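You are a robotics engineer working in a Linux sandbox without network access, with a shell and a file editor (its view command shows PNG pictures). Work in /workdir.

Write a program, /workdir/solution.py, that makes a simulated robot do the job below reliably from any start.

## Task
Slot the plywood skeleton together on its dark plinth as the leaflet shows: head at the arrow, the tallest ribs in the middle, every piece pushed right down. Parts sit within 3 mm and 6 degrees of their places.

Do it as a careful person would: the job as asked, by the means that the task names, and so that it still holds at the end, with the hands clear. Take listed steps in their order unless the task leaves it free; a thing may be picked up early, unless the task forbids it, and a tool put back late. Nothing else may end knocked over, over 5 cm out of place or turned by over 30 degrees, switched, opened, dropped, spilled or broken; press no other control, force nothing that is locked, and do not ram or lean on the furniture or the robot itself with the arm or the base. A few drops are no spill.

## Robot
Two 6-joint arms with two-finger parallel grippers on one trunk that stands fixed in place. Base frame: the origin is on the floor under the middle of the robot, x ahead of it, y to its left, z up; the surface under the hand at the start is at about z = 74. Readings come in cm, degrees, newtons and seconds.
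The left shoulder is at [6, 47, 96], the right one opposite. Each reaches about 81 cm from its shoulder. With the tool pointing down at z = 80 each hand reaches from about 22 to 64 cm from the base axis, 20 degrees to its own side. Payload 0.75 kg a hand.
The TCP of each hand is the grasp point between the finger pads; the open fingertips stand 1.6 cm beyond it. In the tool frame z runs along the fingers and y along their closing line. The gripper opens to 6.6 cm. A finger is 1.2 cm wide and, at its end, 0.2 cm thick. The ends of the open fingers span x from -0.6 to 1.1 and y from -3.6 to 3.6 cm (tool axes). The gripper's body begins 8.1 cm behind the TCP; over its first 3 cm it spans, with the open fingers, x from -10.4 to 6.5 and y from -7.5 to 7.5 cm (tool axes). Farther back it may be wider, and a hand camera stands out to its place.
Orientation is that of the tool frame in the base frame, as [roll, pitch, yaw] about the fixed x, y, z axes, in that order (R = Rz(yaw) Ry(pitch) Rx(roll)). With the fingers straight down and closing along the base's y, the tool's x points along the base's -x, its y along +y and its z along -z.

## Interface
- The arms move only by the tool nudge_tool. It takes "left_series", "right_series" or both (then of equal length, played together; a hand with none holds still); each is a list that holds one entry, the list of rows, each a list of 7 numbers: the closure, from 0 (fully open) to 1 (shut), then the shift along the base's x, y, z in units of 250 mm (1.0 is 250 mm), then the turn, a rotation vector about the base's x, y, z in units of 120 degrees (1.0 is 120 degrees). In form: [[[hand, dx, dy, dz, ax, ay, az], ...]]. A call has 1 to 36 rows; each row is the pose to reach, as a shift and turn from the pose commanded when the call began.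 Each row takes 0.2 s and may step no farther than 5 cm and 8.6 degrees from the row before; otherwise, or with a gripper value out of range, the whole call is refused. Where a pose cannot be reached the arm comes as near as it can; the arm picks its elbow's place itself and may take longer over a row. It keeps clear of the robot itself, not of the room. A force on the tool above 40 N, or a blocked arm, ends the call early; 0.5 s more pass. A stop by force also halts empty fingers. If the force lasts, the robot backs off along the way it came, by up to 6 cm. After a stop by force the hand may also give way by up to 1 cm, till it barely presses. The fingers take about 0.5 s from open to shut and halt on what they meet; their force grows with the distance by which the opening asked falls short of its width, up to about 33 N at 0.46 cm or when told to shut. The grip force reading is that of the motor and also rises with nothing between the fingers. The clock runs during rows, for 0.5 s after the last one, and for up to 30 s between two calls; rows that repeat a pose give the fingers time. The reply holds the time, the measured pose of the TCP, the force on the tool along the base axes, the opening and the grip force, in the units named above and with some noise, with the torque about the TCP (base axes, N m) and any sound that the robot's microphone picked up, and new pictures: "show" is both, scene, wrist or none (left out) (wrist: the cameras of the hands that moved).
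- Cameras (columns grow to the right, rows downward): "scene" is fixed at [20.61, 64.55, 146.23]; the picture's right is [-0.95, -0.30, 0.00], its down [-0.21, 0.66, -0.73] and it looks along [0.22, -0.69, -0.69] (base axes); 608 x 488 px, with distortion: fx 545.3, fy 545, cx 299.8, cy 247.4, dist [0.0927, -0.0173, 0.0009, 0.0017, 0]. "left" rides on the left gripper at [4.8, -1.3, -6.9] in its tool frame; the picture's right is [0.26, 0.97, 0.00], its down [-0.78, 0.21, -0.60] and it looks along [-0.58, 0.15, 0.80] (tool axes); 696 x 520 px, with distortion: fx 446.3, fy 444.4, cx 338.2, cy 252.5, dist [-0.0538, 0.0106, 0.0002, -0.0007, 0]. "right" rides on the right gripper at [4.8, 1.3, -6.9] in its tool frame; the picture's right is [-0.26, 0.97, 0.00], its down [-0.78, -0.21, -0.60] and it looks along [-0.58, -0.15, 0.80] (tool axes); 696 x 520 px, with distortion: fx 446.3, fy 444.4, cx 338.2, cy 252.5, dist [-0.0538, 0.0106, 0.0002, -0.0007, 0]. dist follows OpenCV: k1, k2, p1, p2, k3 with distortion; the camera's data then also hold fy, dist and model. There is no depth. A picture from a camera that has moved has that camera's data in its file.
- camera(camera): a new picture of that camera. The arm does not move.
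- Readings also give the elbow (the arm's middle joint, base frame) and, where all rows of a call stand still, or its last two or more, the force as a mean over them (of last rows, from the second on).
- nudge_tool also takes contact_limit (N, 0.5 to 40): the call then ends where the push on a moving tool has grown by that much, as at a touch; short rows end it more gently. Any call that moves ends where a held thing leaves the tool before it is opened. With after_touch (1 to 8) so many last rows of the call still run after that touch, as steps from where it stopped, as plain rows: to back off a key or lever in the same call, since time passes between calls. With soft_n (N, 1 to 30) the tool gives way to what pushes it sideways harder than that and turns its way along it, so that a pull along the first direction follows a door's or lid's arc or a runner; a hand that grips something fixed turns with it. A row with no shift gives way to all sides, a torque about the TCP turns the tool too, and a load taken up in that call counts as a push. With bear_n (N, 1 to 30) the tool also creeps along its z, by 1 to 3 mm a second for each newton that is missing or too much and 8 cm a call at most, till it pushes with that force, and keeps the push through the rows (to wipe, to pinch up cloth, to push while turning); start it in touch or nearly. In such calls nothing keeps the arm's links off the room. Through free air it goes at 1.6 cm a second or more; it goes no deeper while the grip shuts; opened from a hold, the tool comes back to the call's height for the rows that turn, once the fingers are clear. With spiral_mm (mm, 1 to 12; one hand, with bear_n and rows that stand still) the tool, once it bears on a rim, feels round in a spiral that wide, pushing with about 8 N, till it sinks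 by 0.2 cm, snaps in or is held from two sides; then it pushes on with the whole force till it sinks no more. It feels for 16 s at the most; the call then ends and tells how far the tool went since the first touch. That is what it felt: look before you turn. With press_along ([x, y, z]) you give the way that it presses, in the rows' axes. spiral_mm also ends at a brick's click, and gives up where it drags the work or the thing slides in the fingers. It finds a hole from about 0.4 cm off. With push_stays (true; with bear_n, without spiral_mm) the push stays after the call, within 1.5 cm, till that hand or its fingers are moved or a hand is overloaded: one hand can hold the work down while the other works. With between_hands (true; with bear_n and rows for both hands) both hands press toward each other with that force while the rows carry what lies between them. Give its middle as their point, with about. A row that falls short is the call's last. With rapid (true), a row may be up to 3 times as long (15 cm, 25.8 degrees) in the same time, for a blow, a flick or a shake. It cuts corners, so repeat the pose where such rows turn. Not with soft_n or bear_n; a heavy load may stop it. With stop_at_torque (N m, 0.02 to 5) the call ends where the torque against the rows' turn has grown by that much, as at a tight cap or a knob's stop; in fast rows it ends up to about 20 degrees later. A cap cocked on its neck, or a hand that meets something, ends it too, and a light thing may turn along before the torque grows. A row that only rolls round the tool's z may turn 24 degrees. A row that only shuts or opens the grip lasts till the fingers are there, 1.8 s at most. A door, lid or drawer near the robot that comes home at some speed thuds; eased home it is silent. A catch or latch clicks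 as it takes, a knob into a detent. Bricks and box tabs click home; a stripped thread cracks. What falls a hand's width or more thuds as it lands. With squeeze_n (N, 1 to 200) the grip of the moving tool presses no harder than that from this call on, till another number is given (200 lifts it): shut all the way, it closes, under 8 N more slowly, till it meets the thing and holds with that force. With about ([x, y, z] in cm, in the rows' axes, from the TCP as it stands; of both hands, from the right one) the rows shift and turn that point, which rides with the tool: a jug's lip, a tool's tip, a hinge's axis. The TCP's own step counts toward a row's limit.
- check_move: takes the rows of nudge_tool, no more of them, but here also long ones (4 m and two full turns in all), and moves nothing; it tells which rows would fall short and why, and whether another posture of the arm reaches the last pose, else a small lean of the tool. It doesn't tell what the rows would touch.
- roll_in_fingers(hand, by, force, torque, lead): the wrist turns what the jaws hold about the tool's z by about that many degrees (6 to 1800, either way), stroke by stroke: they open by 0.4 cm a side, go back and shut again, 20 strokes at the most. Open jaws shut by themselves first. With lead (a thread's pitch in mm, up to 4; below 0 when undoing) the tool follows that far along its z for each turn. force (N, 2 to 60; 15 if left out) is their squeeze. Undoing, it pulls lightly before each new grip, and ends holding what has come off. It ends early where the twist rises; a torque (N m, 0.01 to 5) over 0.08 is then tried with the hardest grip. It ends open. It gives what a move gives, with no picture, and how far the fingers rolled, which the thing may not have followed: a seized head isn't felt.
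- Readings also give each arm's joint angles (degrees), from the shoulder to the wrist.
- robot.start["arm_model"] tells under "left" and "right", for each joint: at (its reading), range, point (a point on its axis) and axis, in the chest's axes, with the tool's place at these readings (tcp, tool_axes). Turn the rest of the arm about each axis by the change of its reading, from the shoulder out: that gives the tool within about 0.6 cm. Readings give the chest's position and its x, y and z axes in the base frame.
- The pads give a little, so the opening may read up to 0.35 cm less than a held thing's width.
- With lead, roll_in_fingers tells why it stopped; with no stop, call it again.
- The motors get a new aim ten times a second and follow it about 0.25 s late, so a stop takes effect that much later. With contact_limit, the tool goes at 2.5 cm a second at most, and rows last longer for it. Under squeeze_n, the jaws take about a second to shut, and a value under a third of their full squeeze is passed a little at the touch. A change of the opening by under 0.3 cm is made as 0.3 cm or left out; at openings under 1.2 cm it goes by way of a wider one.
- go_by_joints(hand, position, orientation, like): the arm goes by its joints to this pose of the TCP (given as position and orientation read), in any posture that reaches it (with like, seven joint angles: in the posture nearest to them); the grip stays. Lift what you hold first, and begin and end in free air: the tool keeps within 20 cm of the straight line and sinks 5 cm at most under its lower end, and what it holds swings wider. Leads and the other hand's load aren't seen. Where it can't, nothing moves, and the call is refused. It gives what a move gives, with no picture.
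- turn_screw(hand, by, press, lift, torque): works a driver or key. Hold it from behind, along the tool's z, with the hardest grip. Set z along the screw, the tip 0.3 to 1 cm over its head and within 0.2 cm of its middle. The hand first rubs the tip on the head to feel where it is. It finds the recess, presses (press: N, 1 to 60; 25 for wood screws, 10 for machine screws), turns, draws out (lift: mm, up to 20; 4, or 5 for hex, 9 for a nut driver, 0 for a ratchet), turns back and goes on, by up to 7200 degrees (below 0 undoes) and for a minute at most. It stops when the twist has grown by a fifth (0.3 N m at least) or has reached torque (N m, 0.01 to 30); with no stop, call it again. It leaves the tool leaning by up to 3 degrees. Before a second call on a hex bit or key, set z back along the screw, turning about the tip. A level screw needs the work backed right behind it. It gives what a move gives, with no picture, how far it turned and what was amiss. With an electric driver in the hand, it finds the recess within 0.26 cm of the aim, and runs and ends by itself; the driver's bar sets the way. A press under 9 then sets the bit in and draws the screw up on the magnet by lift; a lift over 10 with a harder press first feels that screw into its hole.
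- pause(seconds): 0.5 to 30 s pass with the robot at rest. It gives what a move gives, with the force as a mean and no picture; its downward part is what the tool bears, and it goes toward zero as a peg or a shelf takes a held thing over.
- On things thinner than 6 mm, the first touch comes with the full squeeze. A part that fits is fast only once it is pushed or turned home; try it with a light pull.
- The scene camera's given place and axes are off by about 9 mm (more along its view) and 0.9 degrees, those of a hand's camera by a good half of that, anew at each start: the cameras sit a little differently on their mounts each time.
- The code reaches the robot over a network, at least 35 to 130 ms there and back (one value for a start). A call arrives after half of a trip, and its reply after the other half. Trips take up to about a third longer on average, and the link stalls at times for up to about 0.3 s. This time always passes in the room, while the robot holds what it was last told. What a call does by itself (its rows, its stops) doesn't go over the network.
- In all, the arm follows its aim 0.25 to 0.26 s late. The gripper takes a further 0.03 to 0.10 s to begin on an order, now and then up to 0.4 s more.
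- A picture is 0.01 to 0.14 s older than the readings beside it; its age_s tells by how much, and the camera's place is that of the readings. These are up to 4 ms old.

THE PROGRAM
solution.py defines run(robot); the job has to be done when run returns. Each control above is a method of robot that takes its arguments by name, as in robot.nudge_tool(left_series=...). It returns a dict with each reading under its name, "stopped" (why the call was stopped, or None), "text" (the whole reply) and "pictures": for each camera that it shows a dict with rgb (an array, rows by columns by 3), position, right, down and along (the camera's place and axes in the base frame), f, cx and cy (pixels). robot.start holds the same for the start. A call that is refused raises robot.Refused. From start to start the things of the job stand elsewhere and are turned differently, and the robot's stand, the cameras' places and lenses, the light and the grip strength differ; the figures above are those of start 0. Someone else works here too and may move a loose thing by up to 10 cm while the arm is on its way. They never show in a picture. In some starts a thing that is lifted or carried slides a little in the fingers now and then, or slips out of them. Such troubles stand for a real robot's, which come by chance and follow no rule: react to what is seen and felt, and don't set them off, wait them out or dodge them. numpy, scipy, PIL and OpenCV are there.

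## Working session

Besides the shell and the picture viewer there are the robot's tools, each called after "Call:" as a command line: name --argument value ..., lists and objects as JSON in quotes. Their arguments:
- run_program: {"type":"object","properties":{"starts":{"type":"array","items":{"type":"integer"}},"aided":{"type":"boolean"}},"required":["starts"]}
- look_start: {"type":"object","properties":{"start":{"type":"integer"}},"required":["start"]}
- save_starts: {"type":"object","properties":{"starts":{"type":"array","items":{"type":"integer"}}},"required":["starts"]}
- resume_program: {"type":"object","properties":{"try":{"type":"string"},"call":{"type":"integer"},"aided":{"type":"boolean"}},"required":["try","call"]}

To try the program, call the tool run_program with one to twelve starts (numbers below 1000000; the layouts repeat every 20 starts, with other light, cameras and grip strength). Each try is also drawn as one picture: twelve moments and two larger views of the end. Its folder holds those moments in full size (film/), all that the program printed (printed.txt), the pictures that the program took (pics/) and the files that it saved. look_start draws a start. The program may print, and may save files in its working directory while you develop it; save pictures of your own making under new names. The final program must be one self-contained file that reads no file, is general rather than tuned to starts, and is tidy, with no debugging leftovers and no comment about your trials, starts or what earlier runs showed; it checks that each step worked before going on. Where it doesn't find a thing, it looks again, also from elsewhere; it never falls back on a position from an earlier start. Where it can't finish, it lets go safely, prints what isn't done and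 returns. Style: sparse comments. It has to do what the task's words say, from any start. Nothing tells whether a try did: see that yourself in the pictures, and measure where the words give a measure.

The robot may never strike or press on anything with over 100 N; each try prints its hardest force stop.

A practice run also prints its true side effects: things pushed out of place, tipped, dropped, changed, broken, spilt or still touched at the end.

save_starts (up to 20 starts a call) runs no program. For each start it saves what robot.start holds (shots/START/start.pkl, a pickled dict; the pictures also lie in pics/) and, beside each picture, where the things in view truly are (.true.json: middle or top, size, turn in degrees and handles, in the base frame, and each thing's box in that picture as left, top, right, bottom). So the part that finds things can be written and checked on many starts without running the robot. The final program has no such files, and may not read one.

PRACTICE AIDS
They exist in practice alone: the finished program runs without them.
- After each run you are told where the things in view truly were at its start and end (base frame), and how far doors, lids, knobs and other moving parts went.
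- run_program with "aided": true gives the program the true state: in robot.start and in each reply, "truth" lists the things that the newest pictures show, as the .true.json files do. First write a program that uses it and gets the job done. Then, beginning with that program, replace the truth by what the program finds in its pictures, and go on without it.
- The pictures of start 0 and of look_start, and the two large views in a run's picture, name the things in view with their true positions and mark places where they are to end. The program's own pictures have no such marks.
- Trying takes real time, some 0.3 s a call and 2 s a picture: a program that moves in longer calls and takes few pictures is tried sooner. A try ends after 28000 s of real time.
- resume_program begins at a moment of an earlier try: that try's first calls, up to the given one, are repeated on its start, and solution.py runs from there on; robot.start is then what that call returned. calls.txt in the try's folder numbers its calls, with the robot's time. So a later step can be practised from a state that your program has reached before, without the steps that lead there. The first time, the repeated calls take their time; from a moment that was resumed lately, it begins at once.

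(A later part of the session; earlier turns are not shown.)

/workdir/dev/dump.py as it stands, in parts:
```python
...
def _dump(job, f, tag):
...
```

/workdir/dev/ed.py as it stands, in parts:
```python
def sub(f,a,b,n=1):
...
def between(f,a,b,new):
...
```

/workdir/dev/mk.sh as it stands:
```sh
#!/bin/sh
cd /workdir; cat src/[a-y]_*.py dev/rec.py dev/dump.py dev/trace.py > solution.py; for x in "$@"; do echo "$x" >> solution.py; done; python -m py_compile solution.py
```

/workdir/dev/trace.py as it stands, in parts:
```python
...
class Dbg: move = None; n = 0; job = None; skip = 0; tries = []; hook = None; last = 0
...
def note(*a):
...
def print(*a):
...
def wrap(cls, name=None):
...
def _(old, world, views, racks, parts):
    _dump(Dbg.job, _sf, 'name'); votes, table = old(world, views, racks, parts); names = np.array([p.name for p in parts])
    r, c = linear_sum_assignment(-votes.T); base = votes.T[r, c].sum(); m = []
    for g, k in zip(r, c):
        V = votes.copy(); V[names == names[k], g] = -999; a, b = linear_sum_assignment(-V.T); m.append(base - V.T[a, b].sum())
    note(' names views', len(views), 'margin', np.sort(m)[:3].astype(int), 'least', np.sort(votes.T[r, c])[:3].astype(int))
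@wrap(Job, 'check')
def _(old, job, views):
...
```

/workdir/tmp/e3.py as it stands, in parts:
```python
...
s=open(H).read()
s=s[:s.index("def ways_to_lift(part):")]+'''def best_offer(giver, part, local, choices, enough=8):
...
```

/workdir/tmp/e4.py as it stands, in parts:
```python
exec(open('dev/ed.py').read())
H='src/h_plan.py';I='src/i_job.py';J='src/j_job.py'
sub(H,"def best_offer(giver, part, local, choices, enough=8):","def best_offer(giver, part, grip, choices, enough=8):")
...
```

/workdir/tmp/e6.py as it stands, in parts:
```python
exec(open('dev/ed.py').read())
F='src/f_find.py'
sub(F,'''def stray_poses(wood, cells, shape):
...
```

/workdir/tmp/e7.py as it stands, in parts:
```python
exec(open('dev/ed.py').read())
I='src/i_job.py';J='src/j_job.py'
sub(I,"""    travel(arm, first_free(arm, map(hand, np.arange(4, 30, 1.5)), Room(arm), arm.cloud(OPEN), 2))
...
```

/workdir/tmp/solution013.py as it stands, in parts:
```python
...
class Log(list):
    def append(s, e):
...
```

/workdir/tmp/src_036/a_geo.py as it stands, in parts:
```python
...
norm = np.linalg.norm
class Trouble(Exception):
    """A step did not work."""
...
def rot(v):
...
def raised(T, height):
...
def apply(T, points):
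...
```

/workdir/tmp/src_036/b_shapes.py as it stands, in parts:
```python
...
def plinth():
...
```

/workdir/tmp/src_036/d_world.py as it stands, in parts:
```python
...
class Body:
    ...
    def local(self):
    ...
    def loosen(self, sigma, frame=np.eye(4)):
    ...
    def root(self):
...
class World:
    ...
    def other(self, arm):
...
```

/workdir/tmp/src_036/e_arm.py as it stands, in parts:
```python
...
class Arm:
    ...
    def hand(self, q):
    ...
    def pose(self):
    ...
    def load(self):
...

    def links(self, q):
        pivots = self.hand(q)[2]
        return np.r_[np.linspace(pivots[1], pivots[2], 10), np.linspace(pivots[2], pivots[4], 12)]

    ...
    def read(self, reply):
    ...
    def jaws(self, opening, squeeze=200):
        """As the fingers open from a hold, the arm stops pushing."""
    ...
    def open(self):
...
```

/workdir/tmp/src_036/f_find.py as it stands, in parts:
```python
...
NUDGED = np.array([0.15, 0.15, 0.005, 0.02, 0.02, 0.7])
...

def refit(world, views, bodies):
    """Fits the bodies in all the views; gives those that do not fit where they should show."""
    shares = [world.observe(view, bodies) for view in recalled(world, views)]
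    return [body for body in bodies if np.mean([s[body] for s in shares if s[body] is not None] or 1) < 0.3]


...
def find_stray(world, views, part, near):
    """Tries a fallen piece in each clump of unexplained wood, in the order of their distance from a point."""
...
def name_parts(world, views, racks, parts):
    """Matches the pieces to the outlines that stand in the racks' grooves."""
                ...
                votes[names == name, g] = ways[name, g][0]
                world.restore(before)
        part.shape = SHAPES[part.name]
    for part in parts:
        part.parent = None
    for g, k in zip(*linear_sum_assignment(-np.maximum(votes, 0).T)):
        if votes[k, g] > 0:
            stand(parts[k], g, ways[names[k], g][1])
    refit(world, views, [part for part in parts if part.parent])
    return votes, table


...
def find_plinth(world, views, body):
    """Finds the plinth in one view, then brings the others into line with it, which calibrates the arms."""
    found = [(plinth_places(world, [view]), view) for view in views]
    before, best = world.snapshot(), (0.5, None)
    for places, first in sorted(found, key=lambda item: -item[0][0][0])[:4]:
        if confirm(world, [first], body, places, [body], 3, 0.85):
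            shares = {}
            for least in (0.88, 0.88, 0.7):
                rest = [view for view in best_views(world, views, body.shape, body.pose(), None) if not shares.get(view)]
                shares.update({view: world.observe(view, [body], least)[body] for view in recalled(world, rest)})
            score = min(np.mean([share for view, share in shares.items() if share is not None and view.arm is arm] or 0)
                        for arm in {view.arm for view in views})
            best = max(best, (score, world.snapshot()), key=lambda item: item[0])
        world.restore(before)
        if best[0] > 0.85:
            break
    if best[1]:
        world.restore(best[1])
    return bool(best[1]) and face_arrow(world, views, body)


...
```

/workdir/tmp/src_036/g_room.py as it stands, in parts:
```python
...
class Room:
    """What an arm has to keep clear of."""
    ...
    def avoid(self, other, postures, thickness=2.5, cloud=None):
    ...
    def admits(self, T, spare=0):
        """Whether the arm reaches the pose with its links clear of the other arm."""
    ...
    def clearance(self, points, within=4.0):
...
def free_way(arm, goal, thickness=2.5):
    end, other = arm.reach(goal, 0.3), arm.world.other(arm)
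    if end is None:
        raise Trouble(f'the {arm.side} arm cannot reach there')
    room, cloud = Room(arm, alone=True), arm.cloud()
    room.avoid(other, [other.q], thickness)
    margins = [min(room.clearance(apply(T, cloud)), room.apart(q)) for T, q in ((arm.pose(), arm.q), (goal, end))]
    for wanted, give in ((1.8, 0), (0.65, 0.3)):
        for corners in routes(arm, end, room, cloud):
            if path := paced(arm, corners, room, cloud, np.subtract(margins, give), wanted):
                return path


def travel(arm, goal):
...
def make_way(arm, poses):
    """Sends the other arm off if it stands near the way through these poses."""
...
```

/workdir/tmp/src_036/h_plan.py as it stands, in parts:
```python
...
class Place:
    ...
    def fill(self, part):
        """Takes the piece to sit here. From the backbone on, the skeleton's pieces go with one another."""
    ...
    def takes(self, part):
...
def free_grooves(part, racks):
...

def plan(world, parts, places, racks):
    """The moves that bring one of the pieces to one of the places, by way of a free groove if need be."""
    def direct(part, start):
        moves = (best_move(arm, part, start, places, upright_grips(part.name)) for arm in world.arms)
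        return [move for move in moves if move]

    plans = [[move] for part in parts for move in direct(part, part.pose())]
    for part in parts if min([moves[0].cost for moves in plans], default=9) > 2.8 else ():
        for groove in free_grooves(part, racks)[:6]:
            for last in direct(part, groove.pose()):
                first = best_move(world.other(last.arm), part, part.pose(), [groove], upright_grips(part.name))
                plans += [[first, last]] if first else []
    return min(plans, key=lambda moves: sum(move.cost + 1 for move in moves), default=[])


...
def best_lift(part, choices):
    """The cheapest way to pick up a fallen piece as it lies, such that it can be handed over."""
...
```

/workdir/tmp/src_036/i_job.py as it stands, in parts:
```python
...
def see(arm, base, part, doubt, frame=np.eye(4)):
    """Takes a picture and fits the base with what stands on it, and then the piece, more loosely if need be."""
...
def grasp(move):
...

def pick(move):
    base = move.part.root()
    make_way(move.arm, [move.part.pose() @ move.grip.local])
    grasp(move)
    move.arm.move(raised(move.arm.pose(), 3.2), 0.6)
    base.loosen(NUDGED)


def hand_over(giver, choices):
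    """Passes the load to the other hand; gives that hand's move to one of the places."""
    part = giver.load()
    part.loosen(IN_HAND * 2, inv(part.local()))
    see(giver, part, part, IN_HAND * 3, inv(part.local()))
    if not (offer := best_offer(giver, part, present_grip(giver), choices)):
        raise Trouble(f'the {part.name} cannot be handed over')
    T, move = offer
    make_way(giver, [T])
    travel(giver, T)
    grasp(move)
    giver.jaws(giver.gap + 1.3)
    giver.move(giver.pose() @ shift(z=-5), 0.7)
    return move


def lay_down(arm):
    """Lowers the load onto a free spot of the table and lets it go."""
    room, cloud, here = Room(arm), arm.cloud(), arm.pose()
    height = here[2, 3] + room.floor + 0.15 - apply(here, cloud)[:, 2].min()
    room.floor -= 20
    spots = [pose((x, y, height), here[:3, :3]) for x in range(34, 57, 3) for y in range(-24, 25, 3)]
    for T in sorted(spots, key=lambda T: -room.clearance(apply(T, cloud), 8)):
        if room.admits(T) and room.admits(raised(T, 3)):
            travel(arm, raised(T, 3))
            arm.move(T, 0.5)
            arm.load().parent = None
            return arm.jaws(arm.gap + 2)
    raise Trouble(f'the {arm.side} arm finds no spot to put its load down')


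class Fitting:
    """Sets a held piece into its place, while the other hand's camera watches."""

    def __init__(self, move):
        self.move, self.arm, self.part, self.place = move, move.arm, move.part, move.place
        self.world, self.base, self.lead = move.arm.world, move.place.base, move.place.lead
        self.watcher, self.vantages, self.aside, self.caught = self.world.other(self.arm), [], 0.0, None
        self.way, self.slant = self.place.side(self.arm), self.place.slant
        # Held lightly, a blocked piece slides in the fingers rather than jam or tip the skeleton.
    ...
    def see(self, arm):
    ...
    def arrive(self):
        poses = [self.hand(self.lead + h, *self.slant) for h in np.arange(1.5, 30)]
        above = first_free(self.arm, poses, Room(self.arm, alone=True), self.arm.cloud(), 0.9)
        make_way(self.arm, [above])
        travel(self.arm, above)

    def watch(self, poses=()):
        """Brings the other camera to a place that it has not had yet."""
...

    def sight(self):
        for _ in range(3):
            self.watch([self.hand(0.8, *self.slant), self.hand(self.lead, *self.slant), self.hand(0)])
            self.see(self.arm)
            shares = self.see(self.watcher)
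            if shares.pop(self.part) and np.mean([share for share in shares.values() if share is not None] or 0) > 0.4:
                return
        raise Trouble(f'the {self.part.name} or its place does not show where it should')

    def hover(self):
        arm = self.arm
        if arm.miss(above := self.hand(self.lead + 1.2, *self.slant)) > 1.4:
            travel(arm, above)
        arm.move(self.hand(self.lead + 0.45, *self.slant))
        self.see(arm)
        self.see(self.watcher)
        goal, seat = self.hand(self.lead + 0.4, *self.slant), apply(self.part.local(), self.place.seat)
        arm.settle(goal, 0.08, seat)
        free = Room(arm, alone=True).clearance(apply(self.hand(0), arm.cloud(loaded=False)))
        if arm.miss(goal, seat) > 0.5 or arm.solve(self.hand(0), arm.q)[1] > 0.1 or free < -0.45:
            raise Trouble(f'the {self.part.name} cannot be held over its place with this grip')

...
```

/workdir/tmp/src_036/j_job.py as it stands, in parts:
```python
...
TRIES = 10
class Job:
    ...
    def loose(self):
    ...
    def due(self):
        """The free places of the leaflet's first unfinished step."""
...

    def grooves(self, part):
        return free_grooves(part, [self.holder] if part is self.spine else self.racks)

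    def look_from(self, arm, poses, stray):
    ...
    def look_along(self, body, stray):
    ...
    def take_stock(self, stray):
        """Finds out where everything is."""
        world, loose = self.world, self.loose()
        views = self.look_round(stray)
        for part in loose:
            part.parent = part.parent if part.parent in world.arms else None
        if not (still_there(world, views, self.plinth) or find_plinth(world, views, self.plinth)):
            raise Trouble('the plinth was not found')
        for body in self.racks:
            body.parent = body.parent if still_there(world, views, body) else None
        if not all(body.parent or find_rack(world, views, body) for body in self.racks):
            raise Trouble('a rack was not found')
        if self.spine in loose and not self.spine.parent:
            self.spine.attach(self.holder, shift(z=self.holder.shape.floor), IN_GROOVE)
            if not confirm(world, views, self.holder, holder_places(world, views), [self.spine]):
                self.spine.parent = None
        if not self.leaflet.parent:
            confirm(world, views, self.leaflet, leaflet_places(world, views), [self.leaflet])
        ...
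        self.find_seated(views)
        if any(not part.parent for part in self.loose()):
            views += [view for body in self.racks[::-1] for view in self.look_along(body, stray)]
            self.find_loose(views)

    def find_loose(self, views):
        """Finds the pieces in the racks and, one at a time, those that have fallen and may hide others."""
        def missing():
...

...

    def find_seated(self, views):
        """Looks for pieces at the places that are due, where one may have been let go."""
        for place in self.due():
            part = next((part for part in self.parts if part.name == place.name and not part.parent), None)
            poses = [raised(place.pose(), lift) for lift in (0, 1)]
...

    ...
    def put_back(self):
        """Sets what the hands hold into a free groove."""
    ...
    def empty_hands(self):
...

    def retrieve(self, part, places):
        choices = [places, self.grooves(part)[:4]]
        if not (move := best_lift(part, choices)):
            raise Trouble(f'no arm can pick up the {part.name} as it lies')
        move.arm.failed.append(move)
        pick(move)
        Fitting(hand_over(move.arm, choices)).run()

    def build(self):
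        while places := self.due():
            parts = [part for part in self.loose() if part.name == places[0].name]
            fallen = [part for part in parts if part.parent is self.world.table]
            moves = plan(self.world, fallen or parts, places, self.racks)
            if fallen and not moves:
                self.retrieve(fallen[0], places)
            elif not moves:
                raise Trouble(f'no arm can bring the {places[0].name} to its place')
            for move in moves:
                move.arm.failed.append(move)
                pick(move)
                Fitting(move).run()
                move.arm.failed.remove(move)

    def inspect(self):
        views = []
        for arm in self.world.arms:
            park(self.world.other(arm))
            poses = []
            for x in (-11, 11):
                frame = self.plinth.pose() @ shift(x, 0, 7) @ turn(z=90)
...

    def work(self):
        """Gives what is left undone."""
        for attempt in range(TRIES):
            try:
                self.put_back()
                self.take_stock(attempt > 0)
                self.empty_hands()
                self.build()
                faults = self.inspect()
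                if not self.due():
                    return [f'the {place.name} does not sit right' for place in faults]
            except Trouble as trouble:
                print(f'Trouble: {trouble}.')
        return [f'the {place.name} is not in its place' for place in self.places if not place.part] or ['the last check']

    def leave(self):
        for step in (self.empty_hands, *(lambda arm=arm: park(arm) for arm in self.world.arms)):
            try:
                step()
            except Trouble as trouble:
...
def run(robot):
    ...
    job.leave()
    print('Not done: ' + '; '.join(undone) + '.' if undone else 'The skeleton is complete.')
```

View /workdir/tmp/a.png

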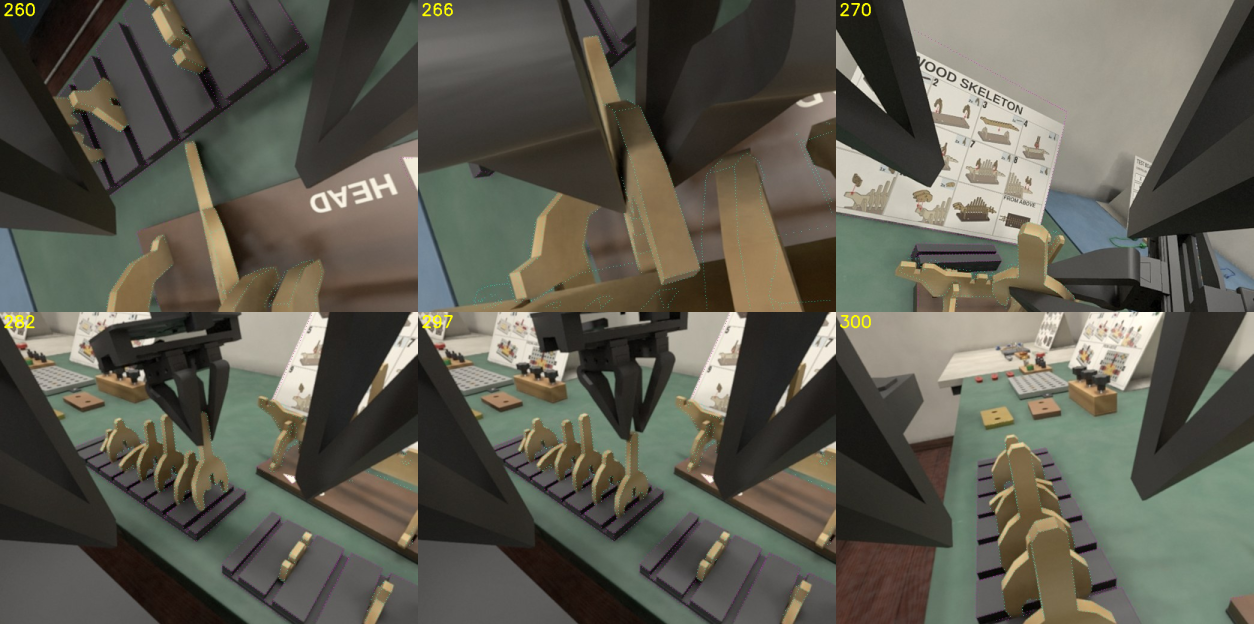

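```bash
cd /workdir && cat > tmp/e1.py <<'E'
exec(open('dev/ed.py').read())
# room for the backbone to sag
sub('e_arm.py','''    def links(self, q):''','''    def sweep(self):
        """The cloud, and where the long backbone would hang after a slide in the fingers."""
        if not (load := self.load()) or load.name != 'backbone':
            return self.cloud()
        held = apply(load.local(), load.shape.points)
        return np.r_[self.cloud(), held - np.outer(0.7 + 0.07 * norm(held, axis=1), load.local()[:3, 2])]

    def links(self, q):''')
sub('g_room.py','''    room, cloud = Room(arm, alone=True), arm.cloud()
    room.avoid(other, [other.q], thickness)''','''    room, cloud = Room(arm, alone=True), arm.sweep()
    room.avoid(other, [other.q], thickness)''')
sub('i_job.py','Room(self.arm, alone=True), self.arm.cloud(), 0.9)','Room(self.arm, alone=True), self.arm.sweep(), 0.9)')
between('i_job.py','def pick(move):','def hand_over(','''def pick(move):
    """Takes the piece and lifts it; one that has fallen may have to be drawn out from under something."""
    arm, base = move.arm, move.part.root()
    make_way(arm, [move.part.pose() @ move.grip.local])
    grasp(move)
    room, cloud, ways = Room(arm), apply(arm.pose(), arm.cloud()), [np.array([0, 0, 3.2])]
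    if base is move.part:
        ways += [rot((0, 0, yaw)) @ (3.5, 0, rise) for rise in (2, 0.7) for yaw in range(0, 360, 30)]
    way = max(ways, key=lambda way: sum(room.clearance(cloud + share * way, 0.7) for share in (0.25, 0.5, 0.75, 1)))
    arm.move(pose(way) @ arm.pose(), 0.6)
    base.loosen(NUDGED)


''')
between('i_job.py','def lay_down(arm):','class Fitting:','''def lay_down(arm):
    """Lowers the load onto a free spot of the table and lets it go."""
    room, cloud, here = Room(arm), arm.cloud(), arm.pose()
    height = here[2, 3] + room.floor + 0.15 - apply(here, cloud)[:, 2].min()
    room.floor -= 20
    spots = [pose((x, y, height), rot((0, 0, yaw)) @ here[:3, :3])
             for yaw in (0, 45, -45, 90, -90) for x in range(38, 54, 3) for y in range(-30, 31, 4)]
    for T in sorted(spots, key=lambda T: -room.clearance(apply(T, cloud), 6)):
        if room.admits(T) and room.admits(raised(T, 3)):
            travel(arm, raised(T, 3))
            arm.move(T, 0.5)
            arm.load().parent = None
            return arm.jaws(arm.gap + 2)
    raise Trouble(f'the {arm.side} arm finds no spot to put its load down')


''')
between('i_job.py','    def sight(self):','    def hover(self):','''    def sight(self):
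        """Makes sure that the piece, its supports and most of what else stands there show where they should."""
        for _ in range(3):
            self.watch([self.hand(0.8, *self.slant), self.hand(self.lead, *self.slant), self.hand(0)])
            own, shares = self.see(self.arm), self.see(self.watcher)
            upset = any(shares[support.part] == 0 and not own[support.part] for support in self.place.supports)
            if shares.pop(self.part) and mean_share(shares.values(), 0) > 0.4 and not upset:
                return
        raise Trouble(f'the {self.part.name} or its place does not show where it should')

''')
sub('f_find.py','''def refit(world, views, bodies):''','''def mean_share(shares, unseen):
    return np.mean([share for share in shares if share is not None] or unseen)


def refit(world, views, bodies):''')
sub('f_find.py','''if np.mean([s[body] for s in shares if s[body] is not None] or 1) < 0.3]''','''if mean_share((found[body] for found in shares), 1) < 0.3]''')
sub('f_find.py','''            score = min(np.mean([share for view, share in shares.items() if share is not None and view.arm is arm] or 0)
                        for arm in {view.arm for view in views})''','''            score = min(mean_share((share for view, share in shares.items() if view.arm is arm), 0)
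                        for arm in {view.arm for view in views})''')
sub('f_find.py','''    refit(world, views, [part for part in parts if part.parent])
    return votes, table
''','''    refit(world, views, [part for part in parts if part.parent])
''')
sub('j_job.py','''    def grooves(self, part):
        return free_grooves(part, [self.holder] if part is self.spine else self.racks)
''','''    def missing(self):
        return [part for part in self.parts if not part.parent]

    def grooves(self, part):
        return free_grooves(part, [self.holder] if part is self.spine else self.racks)
''')
sub('j_job.py','''        if any(not part.parent for part in self.loose()):
            views += [view for body in self.racks[::-1] for view in self.look_along(body, stray)]
            self.find_loose(views)
''','''        if self.missing():
            views += [view for body in self.racks[::-1] for view in self.look_along(body, stray)]
        while self.missing():
            if racked := [part for part in self.loose() if part.parent in (None, *self.racks) and part is not self.spine]:
                name_parts(world, views, self.racks, racked)
            if self.missing():
                self.find_fallen(views)
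''')
between('j_job.py','    def find_loose(self, views):','    def find_seated(','''    def find_fallen(self, views):
        """Finds one fallen piece, which may hide others."""
        for part in self.missing():
            if find_stray(self.world, views, part, self.plinth.local()[:3, 3]):
                for place in self.due():
                    if place.name == part.name and place.takes(part):
                        place.fill(part)
                return
        raise Trouble(f'the {self.missing()[0].name} was not found')

''')
sub('j_job.py','''next((part for part in self.parts if part.name == place.name and not part.parent), None)''','''next((part for part in self.missing() if part.name == place.name), None)''')
between('j_job.py','    def retrieve(self, part, places):','    def inspect(self):','''    def retrieve(self, part, places):
        choices = [places, self.grooves(part)[:4]]
        if not (move := best_lift(part, choices)):
            raise Trouble(f'no arm can pick up the {part.name} as it lies')
        move.arm.failed.append(move)
        pick(move)
        Fitting(hand_over(move.arm, choices)).run()

    def bring(self, places):
        """Brings a piece to one of the places; a fallen one may get only as far as a groove."""
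        parts = [part for part in self.loose() if part.name == places[0].name]
        fallen = [part for part in parts if part.parent is self.world.table]
        moves = plan(self.world, fallen or parts, places, self.grooves)
        if fallen and not moves:
            self.retrieve(fallen[0], places)
        elif not moves:
            raise Trouble(f'no arm can bring the {places[0].name} to its place')
        for move in moves:
            move.arm.failed.append(move)
            pick(move)
            Fitting(move).run()
            move.arm.failed.remove(move)

    def build(self):
        while places := self.due():
            in_the_way = self.spine.parent is self.world.table and not places[0].supports
            self.bring(self.grooves(self.spine) if in_the_way else places)

''')
between('j_job.py','    def work(self):','    def leave(self):','''    def work(self):
        """Gives what is left undone, if anything."""
        for attempt in range(TRIES):
            try:
                self.put_back()
                try:
                    self.take_stock(attempt > 0)
                finally:
                    self.empty_hands()
                self.build()
                faults = self.inspect()
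                if not self.due():
                    return ', '.join(f'the {place.name} does not sit right' for place in faults)
            except Trouble as trouble:
                print(f'Trouble: {trouble}.')
        unfitted = ', '.join(place.name for place in self.places if not place.part)
        return f'still to be fitted: {unfitted}' if unfitted else 'the skeleton could not be checked'

''')
sub('j_job.py',"""    print('Not done: ' + '; '.join(undone) + '.' if undone else 'The skeleton is complete.')""","""    print(f'Not done: {undone}.' if undone else 'The skeleton is complete.')""")
sub('h_plan.py','def plan(world, parts, places, racks):','def plan(world, parts, places, grooves):')
sub('h_plan.py','for groove in free_grooves(part, racks)[:6]:','for groove in grooves(part)[:6]:')
between('dev/trace.py',"    _dump(Dbg.job, _sf, 'name'); votes","@wrap(Job, 'check')","""    _dump(Dbg.job, _sf, 'name'); old(world, views, racks, parts); note(' names views', len(views), 'unnamed', [p.name for p in parts if not p.parent])
""")
E
python tmp/e1.py && dev/mk.sh && grep -n "plan(\|name_parts\|find_loose" dev/*.py | cut -c1-200; cat dev/kk.sh; cat dev/kin.py
```

```text
dev/strays.py:17:    name_parts(w,views,job.racks,racked)
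dev/synth.py:29:            try: ms=plan(w,cand,free,racks)
dev/trace.py:73:@wrap('name_parts')
#!/bin/sh
# kk.sh from to : kinematic dry runs on two processors
cd /workdir; export OMP_NUM_THREADS=1
python dev/kin.py $(seq $1 2 $2) > tmp/k1.txt 2>&1 &
python dev/kin.py $(seq $(($1+1)) 2 $2) > tmp/k2.txt 2>&1; wait
cat tmp/k1.txt tmp/k2.txt | grep -v '^ *$'
# kinematic dry run on perturbed layouts: kin.py seed [seed...]; layout = seed % 20
exec(open('/workdir/dev/synth.py').read().split("if __name__")[0])
import traceback,os
def layout(seed):
    rnd=np.random.default_rng(seed);w0,pl,racks,parts=synth(seed%20);ho=parts[0].parent
    while True:
        common=shift(rnd.uniform(-1.5,2),rnd.uniform(-3,3))
        Ts=[common@shift(*rnd.uniform(-1,1,2)*(1,2.5))@b.local()@turn(z=rnd.uniform(-4,4)) for b in (pl,ho,*racks)]
        if seed<20: Ts=[b.local() for b in (pl,ho,*racks)];break
        B=(pl,ho,*racks)
        if all(B[i].shape.distance(apply(inv(Ts[i])@Ts[j],np.r_[B[j].shape.points,[p for f,_ in B[j].shape.faces for p in f]]),2)>1.5 for i in range(4) for j in range(4) if i!=j) and min(T[0,3] for T in Ts)>26: break
    job=Job(w0.robot);w=job.world;Z=np.full(6,.01)
    for b,T,n in zip((job.plinth,job.holder,*job.racks),Ts,(0,0,8,7)):
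        if n: b.shape=rack(n)
        b.attach(w.table,T,Z)
    job.leaflet.attach(w.table,Ts[1]@shift(0,4.5)@turn(z=90),Z)
    for p in parts:
        q=next(q for q in job.parts if q.name==p.name and not q.parent)
        q.attach(job.holder if p.name=='backbone' else job.racks[racks.index(p.parent)],p.local(),Z)
    for a in w.arms: w.x[a.errors.start:a.errors.start+6]=rnd.normal(0,1.5,6)
    return job
class K: low=9;log=[];what='';moves=0;lowat=''
def _glide(arm,path):
    K.moves+=1
    if len(path) and K.free:
        room=Room(arm);cloud=arm.cloud();c=min(room.clearance(apply(arm.hand(q)[0],cloud),1) for q in path[1:-1] or path)
        if c<K.low: K.low,K.lowat=c,K.what
    s,wr=arm.chain(arm.q)[2][[1,4]];d0=norm(wr-s)
    for q in path:
        s,wr=arm.chain(q)[2][[1,4]]
        if norm(wr-s)>max(60.2,d0): raise Trouble('fell short')
    arm.q=arm.aim=path[-1];return np.zeros(6)
Arm.glide=_glide;Arm.learn_aim=lambda *a:None;K.free=False
_travel=travel
def travel(arm,goal):
    K.free=True
    try:_travel(arm,goal)
    finally:K.free=False
def _jaws(arm,opening,squeeze=200): arm.opening=float(np.clip(opening,0,OPEN));arm.gap=arm.opening or K.width
Arm.jaws=_jaws
World.look=lambda w,arm,picture=None,old=World.look: old(w,arm,picture) if picture else arm.view
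def see(arm,base,part,*a): return {b:.9 for b in base.family()+[part]}
_pick=pick
def pick(m): K.width=m.grip.width;K.what=m.part.name+' '+show(m);K.log.append(show(m));_pick(m)
def _mortise(f): f.arm.move(f.hand(0.5,0.3,5));f.arm.move(f.hand(0));return True
Fitting.into_mortise=_mortise
def _stock(job,stray):
    K.what='stock';job.look_round(stray)
    for b in job.racks[::-1]: job.look_along(b,stray)
Job.take_stock=_stock;Job.check=lambda *a:[]
_tv=take_vantage
def take_vantage(arm,poses):
    r=_tv(arm,poses)
    if not r: K.log.append('NOVANTAGE(%d)'%len(poses))
    return r
_print=print
def print(*a):
    K.log.append('\n    !! %s @ %s <%s>\n    '%(a[0],K.what,'/'.join(f.name for f in traceback.extract_tb(sys.exc_info()[2])[1:])))
if __name__=='__main__':
  TRIES=3
  for seed in map(int,sys.argv[1:]):
    t0=time.time();K.log=[];K.low=9;job=layout(seed);undone=job.work();job.leave()
    bad=undone or any('!!' in x or 'NOV' in x for x in K.log)
    _print(seed,'%.0fs'%(time.time()-t0),'FAIL' if undone else 'ok','picks',sum('=' in x and '!!' not in x for x in K.log),'low %.2f %s'%(K.low,K.lowat),' '.join(x for x in K.log if '!!' in x or 'NOV' in x or os.environ.get('V')),flush=True)
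```

```bash
cd /workdir && time dev/kk.sh 0 29 | cut -c1-200
```

```text
0 25s ok picks 19 low 0.56 tallest rib Re(0.0,8.9)t15=0.3 
2 25s ok picks 19 low 0.43 tallest rib Re(0.0,8.9)t30=0.9 
4 31s ok picks 19 low 0.65 pair of legs Lf(0.0,4.2)t20=0.5 
6 26s ok picks 19 low 0.12 short rib Re(0.0,6.4)t15=0.4 
8 46s ok picks 19 low 0.67 pair of legs Rf(0.0,4.2)t10=0.3 
10 25s ok picks 19 low 0.47 tallest rib Re(0.0,8.9)t20=0.4 
12 40s ok picks 20 low 0.70 tall rib Re(0.0,7.1)t15=0.3 
14 26s ok picks 20 low 0.66 pair of legs Lf(0.0,4.2)t15=0.3 
16 27s ok picks 18 low 0.67 pair of legs Lf(0.0,4.2)t10=0.2 
18 20s ok picks 18 low 0.64 pair of legs Rf(0.0,4.2)t25=0.9 
20 23s ok picks 19 low 0.65 pair of legs Lf(0.0,4.2)t20=0.4 
22 11s FAIL picks 2 low 0.65 pair of legs Rf(1.8,4.2)t45=2.1 
    !! Trouble: no arm can bring the backbone to its place. @ pair of legs Rf(1.8,4.2)t45=2.1 <build/bring>
    !! Trouble: no arm can bring the backbone to its place. @ stock <build/bring>
    !! Trouble: no arm can bring the backbone to its place. @ stock <build/bring>
24 28s ok picks 19 low 0.66 pair of legs Lf(0.0,4.2)t20=0.5 
26 24s ok picks 19 low 0.66 pair of legs Lf(0.0,4.2)t15=0.3 
28 33s ok picks 19 low 0.64 pair of legs Lf(0.0,4.2)t25=0.6 
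1 31s ok picks 20 low 0.66 pair of legs Rf(0.0,4.2)t15=0.4 
3 26s ok picks 18 low 0.67 pair of legs Rf(0.0,4.2)t10=0.2 
5 30s ok picks 20 low 0.67 pair of legs Lf(0.0,4.2)t10=0.3 
7 29s ok picks 18 low 0.53 backbone Lf(0.0,2.0)t20=0.7 
9 28s ok picks 19 low 0.65 pair of legs Rf(0.0,4.2)t20=0.5 
11 31s ok picks 19 low 0.57 short rib Re(0.0,6.4)t10=0.3 
13 22s ok picks 18 low 0.65 pair of legs Rf(0.0,4.2)t25=0.7 
15 26s ok picks 19 low 0.65 pair of legs Rf(0.0,4.2)t30=1.0 
17 26s ok picks 18 low 0.65 pair of legs Rf(0.0,4.2)t20=0.5 
19 30s ok picks 19 low 0.53 backbone Rf(2.0,2.0)t25=0.7 
21 22s ok picks 18 low 0.66 pair of legs Rf(0.0,4.2)t15=0.4 
23 25s ok picks 18 low 0.65 pair of legs Rf(0.0,4.2)t20=0.5 
25 26s ok picks 19 low 0.68 pair of legs Lf(0.0,4.2)t5=0.3 
27 24s ok picks 18 low 0.68 pair of legs Rf(0.0,4.2)t5=0.2 
29 27s ok picks 18 low 0.65 pair of legs Rf(0.0,4.2)t20=0.5 
real	6m49.796s
user	13m24.651s
sys	0m0.536s
```

```bash
cd /workdir && dev/mk.sh && grep -c TESTDROP solution.py
```

```text
0
```

Call:
run_program --starts '[120,121,122,123,124,125,131]'

```text
start 120: the program ran to its end; ended at 982 s after 638 calls; force stops 0; side effects: none; picture: runs/037_start120/film.png
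truly, at the start (base frame, cm): dark plinth middle [47.2, -5.7, 74.7], turned -96.0 degrees; pair of legs middle [32.9, 1.0, 78.0], turned -89.0 degrees; pair of legs middle [33.2, -9.5, 78.0], turned -94.0 degrees; backbone middle [59.1, -8.3, 77.0], turned -88.0 degrees; shortest rib middle [32.4, 19.0, 78.0], turned -89.0 degrees; short rib middle [32.3, -23.9, 78.9], turned -94.0 degrees; tall rib middle [32.7, 8.2, 79.8], turned -89.0 degrees; tallest rib middle [32.3, 26.2, 80.7], turned -89.0 degrees; tallest rib middle [32.7, -16.7, 80.7], turned -94.0 degrees; tall rib middle [32.1, -27.5, 79.8], turned -94.0 degrees; short rib middle [32.6, 11.8, 78.9], turned -89.0 degrees; shortest rib middle [32.8, 4.6, 78.0], turned -89.0 degrees; tail bone middle [32.3, 22.6, 76.5], turned -89.0 degrees; tail bone middle [32.5, -20.3, 76.5], turned -94.0 degrees; neck crosspiece middle [33.0, -13.1, 75.9], turned -94.0 degrees; skull half middle [32.5, 15.4, 76.3], turned 1.0 degrees
truly, at the end (base frame, cm): dark plinth middle [47.2, -5.7, 74.7], turned -96.0 degrees; pair of legs middle [48.1, 3.3, 78.0], turned -96.0 degrees; pair of legs middle [46.3, -14.6, 78.0], turned -96.0 degrees; backbone middle [47.1, -6.8, 80.8], turned -96.0 degrees; shortest rib middle [47.9, 1.3, 81.5], turned -96.0 degrees; short rib middle [46.7, -10.6, 82.4], turned -96.0 degrees; tall rib middle [47.5, -2.7, 83.3], turned -96.0 degrees; tallest rib middle [47.3, -4.7, 84.2], turned -96.0 degrees; tallest rib middle [47.1, -6.6, 84.2], turned -96.0 degrees; tall rib middle [46.9, -8.6, 83.3], turned -96.0 degrees; short rib middle [47.7, -0.7, 82.4], turned -95.0 degrees; shortest rib middle [46.5, -12.6, 81.5], turned -96.0 degrees; tail bone middle [46.1, -17.2, 81.2],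 turned -96.0 degrees; tail bone middle [45.8, -19.6, 80.2], turned -96.0 degrees; neck crosspiece middle [48.5, 7.7, 82.6], turned -94.0 degrees; skull half middle [47.2, 9.0, 83.3], turned -94.0 degrees
638 The skeleton is complete.
real 945 cpu 163 p1 p1 b1 A1 A1 B1 B1 C1 C1 D1 D1 t1 t1 t1 n1 n1 s1 s1 s1

start 121: the program ran to its end; ended at 1165 s after 738 calls; force stops 0; side effects: none; picture: runs/037_start121/film.png
truly, at the start (base frame, cm): dark plinth middle [42.8, -9.0, 74.7], turned -87.0 degrees; pair of legs middle [27.5, -5.7, 78.0], turned -92.0 degrees; pair of legs middle [28.4, -13.0, 78.0], turned -90.0 degrees; backbone middle [53.8, -4.4, 77.0], turned -95.0 degrees; shortest rib middle [28.0, 12.3, 78.0], turned -92.0 degrees; short rib middle [28.3, -27.4, 78.9], turned -90.0 degrees; tall rib middle [27.7, 1.5, 79.8], turned -92.0 degrees; tallest rib middle [28.2, 19.5, 80.7], turned -92.0 degrees; tallest rib middle [28.4, -20.2, 80.7], turned -90.0 degrees; tall rib middle [28.3, -31.0, 79.8], turned -90.0 degrees; short rib middle [27.8, 5.1, 78.9], turned -92.0 degrees; shortest rib middle [27.6, -2.1, 78.0], turned -92.0 degrees; tail bone middle [28.1, 15.9, 76.5], turned -92.0 degrees; tail bone middle [28.4, -23.8, 76.5], turned -90.0 degrees; neck crosspiece middle [28.4, -16.6, 75.9], turned -90.0 degrees; skull half middle [27.9, 8.7, 76.3], turned -2.0 degrees
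truly, at the end (base frame, cm): dark plinth middle [42.8, -9.0, 74.7], turned -87.0 degrees; pair of legs middle [42.3, 0.0, 78.0], turned -87.0 degrees; pair of legs middle [43.2, -18.0, 78.0], turned -87.0 degrees; backbone middle [42.8, -10.2, 80.8], turned -87.0 degrees; shortest rib middle [43.1, -16.0, 81.5], turned 93.0 degrees; short rib middle [43.0, -14.0, 82.4], turned -87.0 degrees; tall rib middle [42.6, -6.0, 83.3], turned -87.0 degrees; tallest rib middle [42.7, -8.0, 84.2], turned -87.0 degrees; tallest rib middle [42.8, -10.0, 84.2], turned -87.0 degrees; tall rib middle [42.9, -12.0, 83.3], turned -87.0 degrees; short rib middle [42.5, -4.0, 82.4], turned -87.0 degrees; shortest rib middle [42.4, -2.0, 81.5], turned 93.0 degrees; tail bone middle [43.3, -20.6, 81.2], turned -87.0 degrees; tail bone middle [43.5, -23.0, 80.2], turned -87.0 degrees; neck crosspiece middle [42.1, 4.4, 82.6], turned -85.0 degrees; skull half middle [40.6, 5.4, 83.3], turned -85.0 degrees
373 Trouble: the fingers did not close on the shortest rib.
738 The skeleton is complete.
real 1089 cpu 197 p1 p1 b1 A1 A1 B1 B1 C1 C1 D1 D1 D1 t1 t1 t1 n1 n1 s1 s1 s1

start 122: the program ran to its end; ended at 1008 s after 654 calls; force stops 0; side effects: none; picture: runs/037_start122/film.png
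truly, at the start (base frame, cm): dark plinth middle [51.9, -4.1, 74.7], turned -89.0 degrees; pair of legs middle [36.8, -6.5, 78.0], turned -90.0 degrees; pair of legs middle [37.6, -12.2, 78.0], turned -86.0 degrees; backbone middle [63.2, -8.5, 77.0], turned -83.0 degrees; shortest rib middle [36.8, 11.5, 78.0], turned -90.0 degrees; short rib middle [38.6, -26.6, 78.9], turned -86.0 degrees; tall rib middle [36.8, 0.7, 79.8], turned -90.0 degrees; tallest rib middle [36.8, 18.7, 80.7], turned -90.0 degrees; tallest rib middle [38.1, -19.4, 80.7], turned -86.0 degrees; tall rib middle [38.8, -30.2, 79.8], turned -86.0 degrees; short rib middle [36.8, 4.3, 78.9], turned -90.0 degrees; shortest rib middle [36.8, -2.9, 78.0], turned -90.0 degrees; tail bone middle [36.8, 15.1, 76.5], turned -90.0 degrees; tail bone middle [38.4, -23.0, 76.5], turned -86.0 degrees; neck crosspiece middle [37.9, -15.8, 75.9], turned -86.0 degrees; skull half middle [36.8, 7.9, 76.3], turned 0.0 degrees
truly, at the end (base frame, cm): dark plinth middle [51.9, -4.1, 74.7], turned -89.0 degrees; pair of legs middle [51.7, 4.9, 78.0], turned -89.0 degrees; pair of legs middle [52.1, -13.1, 78.0], turned -89.0 degrees; backbone middle [52.0, -5.4, 80.8], turned -89.0 degrees; shortest rib middle [51.8, 2.8, 81.5], turned -89.0 degrees; short rib middle [51.8, 0.8, 82.4], turned -89.0 degrees; tall rib middle [52.0, -7.1, 83.3], turned -89.0 degrees; tallest rib middle [51.9, -3.2, 84.2], turned -89.0 degrees; tallest rib middle [51.9, -5.2, 84.2], turned -89.0 degrees; tall rib middle [51.9, -1.2, 83.3], turned -89.0 degrees; short rib middle [52.0, -9.2, 82.4], turned -89.0 degrees; shortest rib middle [52.1, -11.2, 81.5], turned -89.0 degrees; tail bone middle [52.1, -15.7, 81.2], turned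 -89.0 degrees; tail bone middle [52.2, -18.2, 80.2], turned -89.0 degrees; neck crosspiece middle [51.7, 9.2, 82.6], turned -89.0 degrees; skull half middle [50.3, 10.4, 83.3], turned -89.0 degrees
654 The skeleton is complete.
real 988 cpu 165 p1 p1 b1 A1 A1 B1 B1 C1 C1 D1 D1 t1 t1 t1 n1 n1 s1 s1 s1

start 123: the program ran to its end; ended at 969 s after 604 calls; force stops 0; side effects: none; picture: runs/037_start123/film.png
truly, at the start (base frame, cm): dark plinth middle [41.6, 5.8, 74.7], turned -87.0 degrees; pair of legs middle [28.4, 14.2, 78.0], turned -88.0 degrees; pair of legs middle [26.5, -3.1, 78.0], turned -90.0 degrees; backbone middle [58.0, 7.8, 77.0], turned -99.0 degrees; shortest rib middle [27.7, 32.2, 78.0], turned -88.0 degrees; short rib middle [26.4, -17.5, 78.9], turned -90.0 degrees; tall rib middle [28.1, 21.4, 79.8], turned -88.0 degrees; tallest rib middle [27.4, 39.4, 80.7], turned -88.0 degrees; tallest rib middle [26.4, -10.3, 80.7], turned -90.0 degrees; tall rib middle [26.4, -21.1, 79.8], turned -90.0 degrees; short rib middle [28.0, 25.0, 78.9], turned -88.0 degrees; shortest rib middle [28.3, 17.8, 78.0], turned -88.0 degrees; tail bone middle [27.6, 35.8, 76.5], turned -88.0 degrees; tail bone middle [26.4, -13.9, 76.5], turned -90.0 degrees; neck crosspiece middle [26.5, -6.7, 75.9], turned -90.0 degrees; skull half middle [27.8, 28.6, 76.3], turned 2.0 degrees
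truly, at the end (base frame, cm): dark plinth middle [41.6, 5.8, 74.7], turned -87.0 degrees; pair of legs middle [41.1, 14.8, 78.0], turned -87.0 degrees; pair of legs middle [42.1, -3.2, 78.0], turned -87.0 degrees; backbone middle [41.6, 4.6, 80.8], turned -87.0 degrees; shortest rib middle [41.2, 12.8, 81.5], turned 93.0 degrees; short rib middle [41.9, 0.8, 82.4], turned -87.0 degrees; tall rib middle [41.4, 8.8, 83.3], turned -87.0 degrees; tallest rib middle [41.5, 6.8, 84.2], turned -87.0 degrees; tallest rib middle [41.6, 4.8, 84.2], turned -87.0 degrees; tall rib middle [41.8, 2.8, 83.3], turned -87.0 degrees; short rib middle [41.3, 10.8, 82.4], turned -87.0 degrees; shortest rib middle [42.0, -1.2, 81.5], turned 93.0 degrees; tail bone middle [42.3, -5.8, 81.2], turned -87.0 degrees; tail bone middle [42.4, -8.2, 80.2], turned -87.0 degrees; neck crosspiece middle [40.8, 19.2, 82.6], turned -88.0 degrees; skull half middle [42.1, 20.5, 83.3], turned -88.0 degrees
604 The skeleton is complete.
real 931 cpu 159 p1 p1 b1 A1 A1 B1 B1 C1 C1 D1 D1 t1 t1 t1 n1 s1 s1 s1

start 124: the program ran to its end; ended at 1002 s after 639 calls; force stops 0; side effects: none; picture: runs/037_start124/film.png
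truly, at the start (base frame, cm): dark plinth middle [48.8, 11.8, 74.7], turned -94.0 degrees; pair of legs middle [34.0, 19.0, 78.0], turned -92.0 degrees; pair of legs middle [33.5, 2.7, 78.0], turned -87.0 degrees; backbone middle [58.8, 7.8, 77.0], turned -90.0 degrees; shortest rib middle [34.6, 36.9, 78.0], turned -92.0 degrees; short rib middle [34.3, -11.7, 78.9], turned -87.0 degrees; tall rib middle [34.2, 26.1, 79.8], turned -92.0 degrees; tallest rib middle [34.9, 44.1, 80.7], turned -92.0 degrees; tallest rib middle [33.9, -4.5, 80.7], turned -87.0 degrees; tall rib middle [34.6, -15.3, 79.8], turned -87.0 degrees; short rib middle [34.4, 29.7, 78.9], turned -92.0 degrees; shortest rib middle [34.1, 22.6, 78.0], turned -92.0 degrees; tail bone middle [34.8, 40.5, 76.5], turned -92.0 degrees; tail bone middle [34.1, -8.1, 76.5], turned -87.0 degrees; neck crosspiece middle [33.7, -0.9, 75.9], turned -87.0 degrees; skull half middle [34.4, 33.3, 76.3], turned -2.0 degrees
truly, at the end (base frame, cm): dark plinth middle [48.8, 11.8, 74.7], turned -94.0 degrees; pair of legs middle [49.5, 20.8, 78.0], turned -94.0 degrees; pair of legs middle [48.1, 2.8, 78.0], turned -94.0 degrees; backbone middle [48.7, 10.6, 80.8], turned -94.0 degrees; shortest rib middle [48.3, 4.8, 81.5], turned -95.0 degrees; short rib middle [48.5, 6.8, 82.4], turned -94.0 degrees; tall rib middle [49.0, 14.8, 83.3], turned -94.0 degrees; tallest rib middle [48.9, 12.8, 84.2], turned -94.0 degrees; tallest rib middle [48.7, 10.8, 84.2], turned -94.0 degrees; tall rib middle [48.6, 8.8, 83.3], turned -94.0 degrees; short rib middle [49.2, 16.8, 82.4], turned -95.0 degrees; shortest rib middle [49.4, 18.8, 81.5], turned -94.0 degrees; tail bone middle [47.9, 0.2, 81.2], turned -95.0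 degrees; tail bone middle [47.8, -2.1, 80.2], turned -95.0 degrees; neck crosspiece middle [49.8, 25.1, 82.6], turned -94.0 degrees; skull half middle [48.5, 26.5, 83.3], turned -94.0 degrees
639 The skeleton is complete.
real 990 cpu 178 p1 p2 b1 A1 A1 B1 B1 C1 C1 D1 D1 D1 t1 t1 t1 n1 s1 s1 s1

start 125: the program ran to its end; ended at 1131 s after 713 calls; force stops 0; side effects: none; picture: runs/037_start125/film.png
truly, at the start (base frame, cm): dark plinth middle [43.5, -4.3, 74.7], turned -87.0 degrees; pair of legs middle [44.1, 11.9, 78.0], turned -70.0 degrees; pair of legs middle [28.4, -6.4, 78.0], turned -95.0 degrees; backbone middle [55.5, -0.1, 77.0], turned -88.0 degrees; shortest rib middle [37.9, 28.8, 78.0], turned -70.0 degrees; short rib middle [27.1, -20.8, 78.9], turned -95.0 degrees; tall rib middle [41.6, 18.7, 79.8], turned -70.0 degrees; tallest rib middle [35.5, 35.6, 80.7], turned -70.0 degrees; tallest rib middle [27.8, -13.6, 80.7], turned -95.0 degrees; tall rib middle [26.8, -24.4, 79.8], turned -95.0 degrees; short rib middle [40.4, 22.1, 78.9], turned -70.0 degrees; shortest rib middle [42.8, 15.3, 78.0], turned -70.0 degrees; tail bone middle [36.7, 32.2, 76.5], turned -70.0 degrees; tail bone middle [27.4, -17.2, 76.5], turned -95.0 degrees; neck crosspiece middle [28.1, -10.0, 75.9], turned -95.0 degrees; skull half middle [39.1, 25.4, 76.3], turned 20.0 degrees
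truly, at the end (base frame, cm): dark plinth middle [43.5, -4.3, 74.7], turned -87.0 degrees; pair of legs middle [43.1, 4.7, 78.0], turned -87.0 degrees; pair of legs middle [43.9, -13.3, 78.0], turned -88.0 degrees; backbone middle [43.6, -5.5, 80.8], turned -88.0 degrees; shortest rib middle [43.8, -11.3, 81.5], turned 92.0 degrees; short rib middle [43.7, -9.3, 82.4], turned -88.0 degrees; tall rib middle [43.4, -1.4, 83.3], turned -88.0 degrees; tallest rib middle [43.5, -3.3, 84.2], turned -87.0 degrees; tallest rib middle [43.6, -5.4, 84.2], turned -88.0 degrees; tall rib middle [43.6, -7.3, 83.3], turned -88.0 degrees; short rib middle [43.3, 0.7, 82.4], turned -88.0 degrees; shortest rib middle [43.2, 2.7, 81.5], turned -88.0 degrees; tail bone middle [44.0, -15.9, 81.2], turned -88.0 degrees; tail bone middle [44.1, -18.3, 80.2], turned -88.0 degrees; neck crosspiece middle [43.0, 9.0, 82.6], turned -88.0 degrees; skull half middle [44.3, 10.3, 83.3], turned -88.0 degrees
713 The skeleton is complete.
real 1082 cpu 189 p1 p2 b1 A1 A1 B1 B1 C1 C1 D1 D1 D1 t1 t1 t1 n1 n1 s1 s1 s1

start 131: the program ran to its end; ended at 1041 s after 681 calls; force stops 0; side effects: none; picture: runs/037_start131/film.png
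truly, at the start (base frame, cm): dark plinth middle [48.1, -12.0, 74.7], turned -82.0 degrees; pair of legs middle [32.9, -5.4, 78.0], turned -89.0 degrees; pair of legs middle [34.7, -12.2, 78.0], turned -98.0 degrees; backbone middle [59.8, -4.4, 77.0], turned -82.0 degrees; shortest rib middle [32.5, 12.6, 78.0], turned -89.0 degrees; short rib middle [32.7, -26.5, 78.9], turned -98.0 degrees; tall rib middle [32.7, 1.8, 79.8], turned -89.0 degrees; tallest rib middle [32.4, 19.7, 80.7], turned -89.0 degrees; tallest rib middle [33.7, -19.3, 80.7], turned -98.0 degrees; tall rib middle [32.2, -30.0, 79.8], turned -98.0 degrees; short rib middle [32.6, 5.4, 78.9], turned -89.0 degrees; shortest rib middle [32.8, -1.8, 78.0], turned -89.0 degrees; tail bone middle [32.4, 16.2, 76.5], turned -89.0 degrees; tail bone middle [33.2, -22.9, 76.5], turned -98.0 degrees; neck crosspiece middle [34.2, -15.8, 75.9], turned -98.0 degrees; skull half middle [32.5, 9.0, 76.3], turned 1.0 degrees
truly, at the end (base frame, cm): dark plinth middle [48.1, -12.0, 74.7], turned -82.0 degrees; pair of legs middle [49.4, -20.9, 78.0], turned -82.0 degrees; pair of legs middle [46.9, -3.1, 78.0], turned -82.0 degrees; backbone middle [48.3, -13.2, 80.8], turned -82.0 degrees; shortest rib middle [47.2, -5.1, 81.5], turned -82.0 degrees; short rib middle [48.9, -16.9, 82.4], turned -82.0 degrees; tall rib middle [47.7, -9.0, 83.3], turned -82.0 degrees; tallest rib middle [48.0, -11.0, 84.2], turned -82.0 degrees; tallest rib middle [48.3, -13.0, 84.2], turned -82.0 degrees; tall rib middle [48.6, -15.0, 83.3], turned -82.0 degrees; short rib middle [47.5, -7.0, 82.4], turned -82.0 degrees; shortest rib middle [49.1, -18.9, 81.5], turned -82.0 degrees; tail bone middle [49.8, -23.5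, 81.2], turned -82.0 degrees; tail bone middle [50.1, -25.8, 80.2], turned -82.0 degrees; neck crosspiece middle [46.3, 1.3, 82.6], turned 98.0 degrees; skull half middle [47.5, 2.7, 83.3], turned -82.0 degrees
681 The skeleton is complete.
real 1000 cpu 172 p1 p2 b1 A1 A1 B1 B1 C1 C1 D1 D1 D1 t1 t1 t1 n1 s1 s1 s1
```

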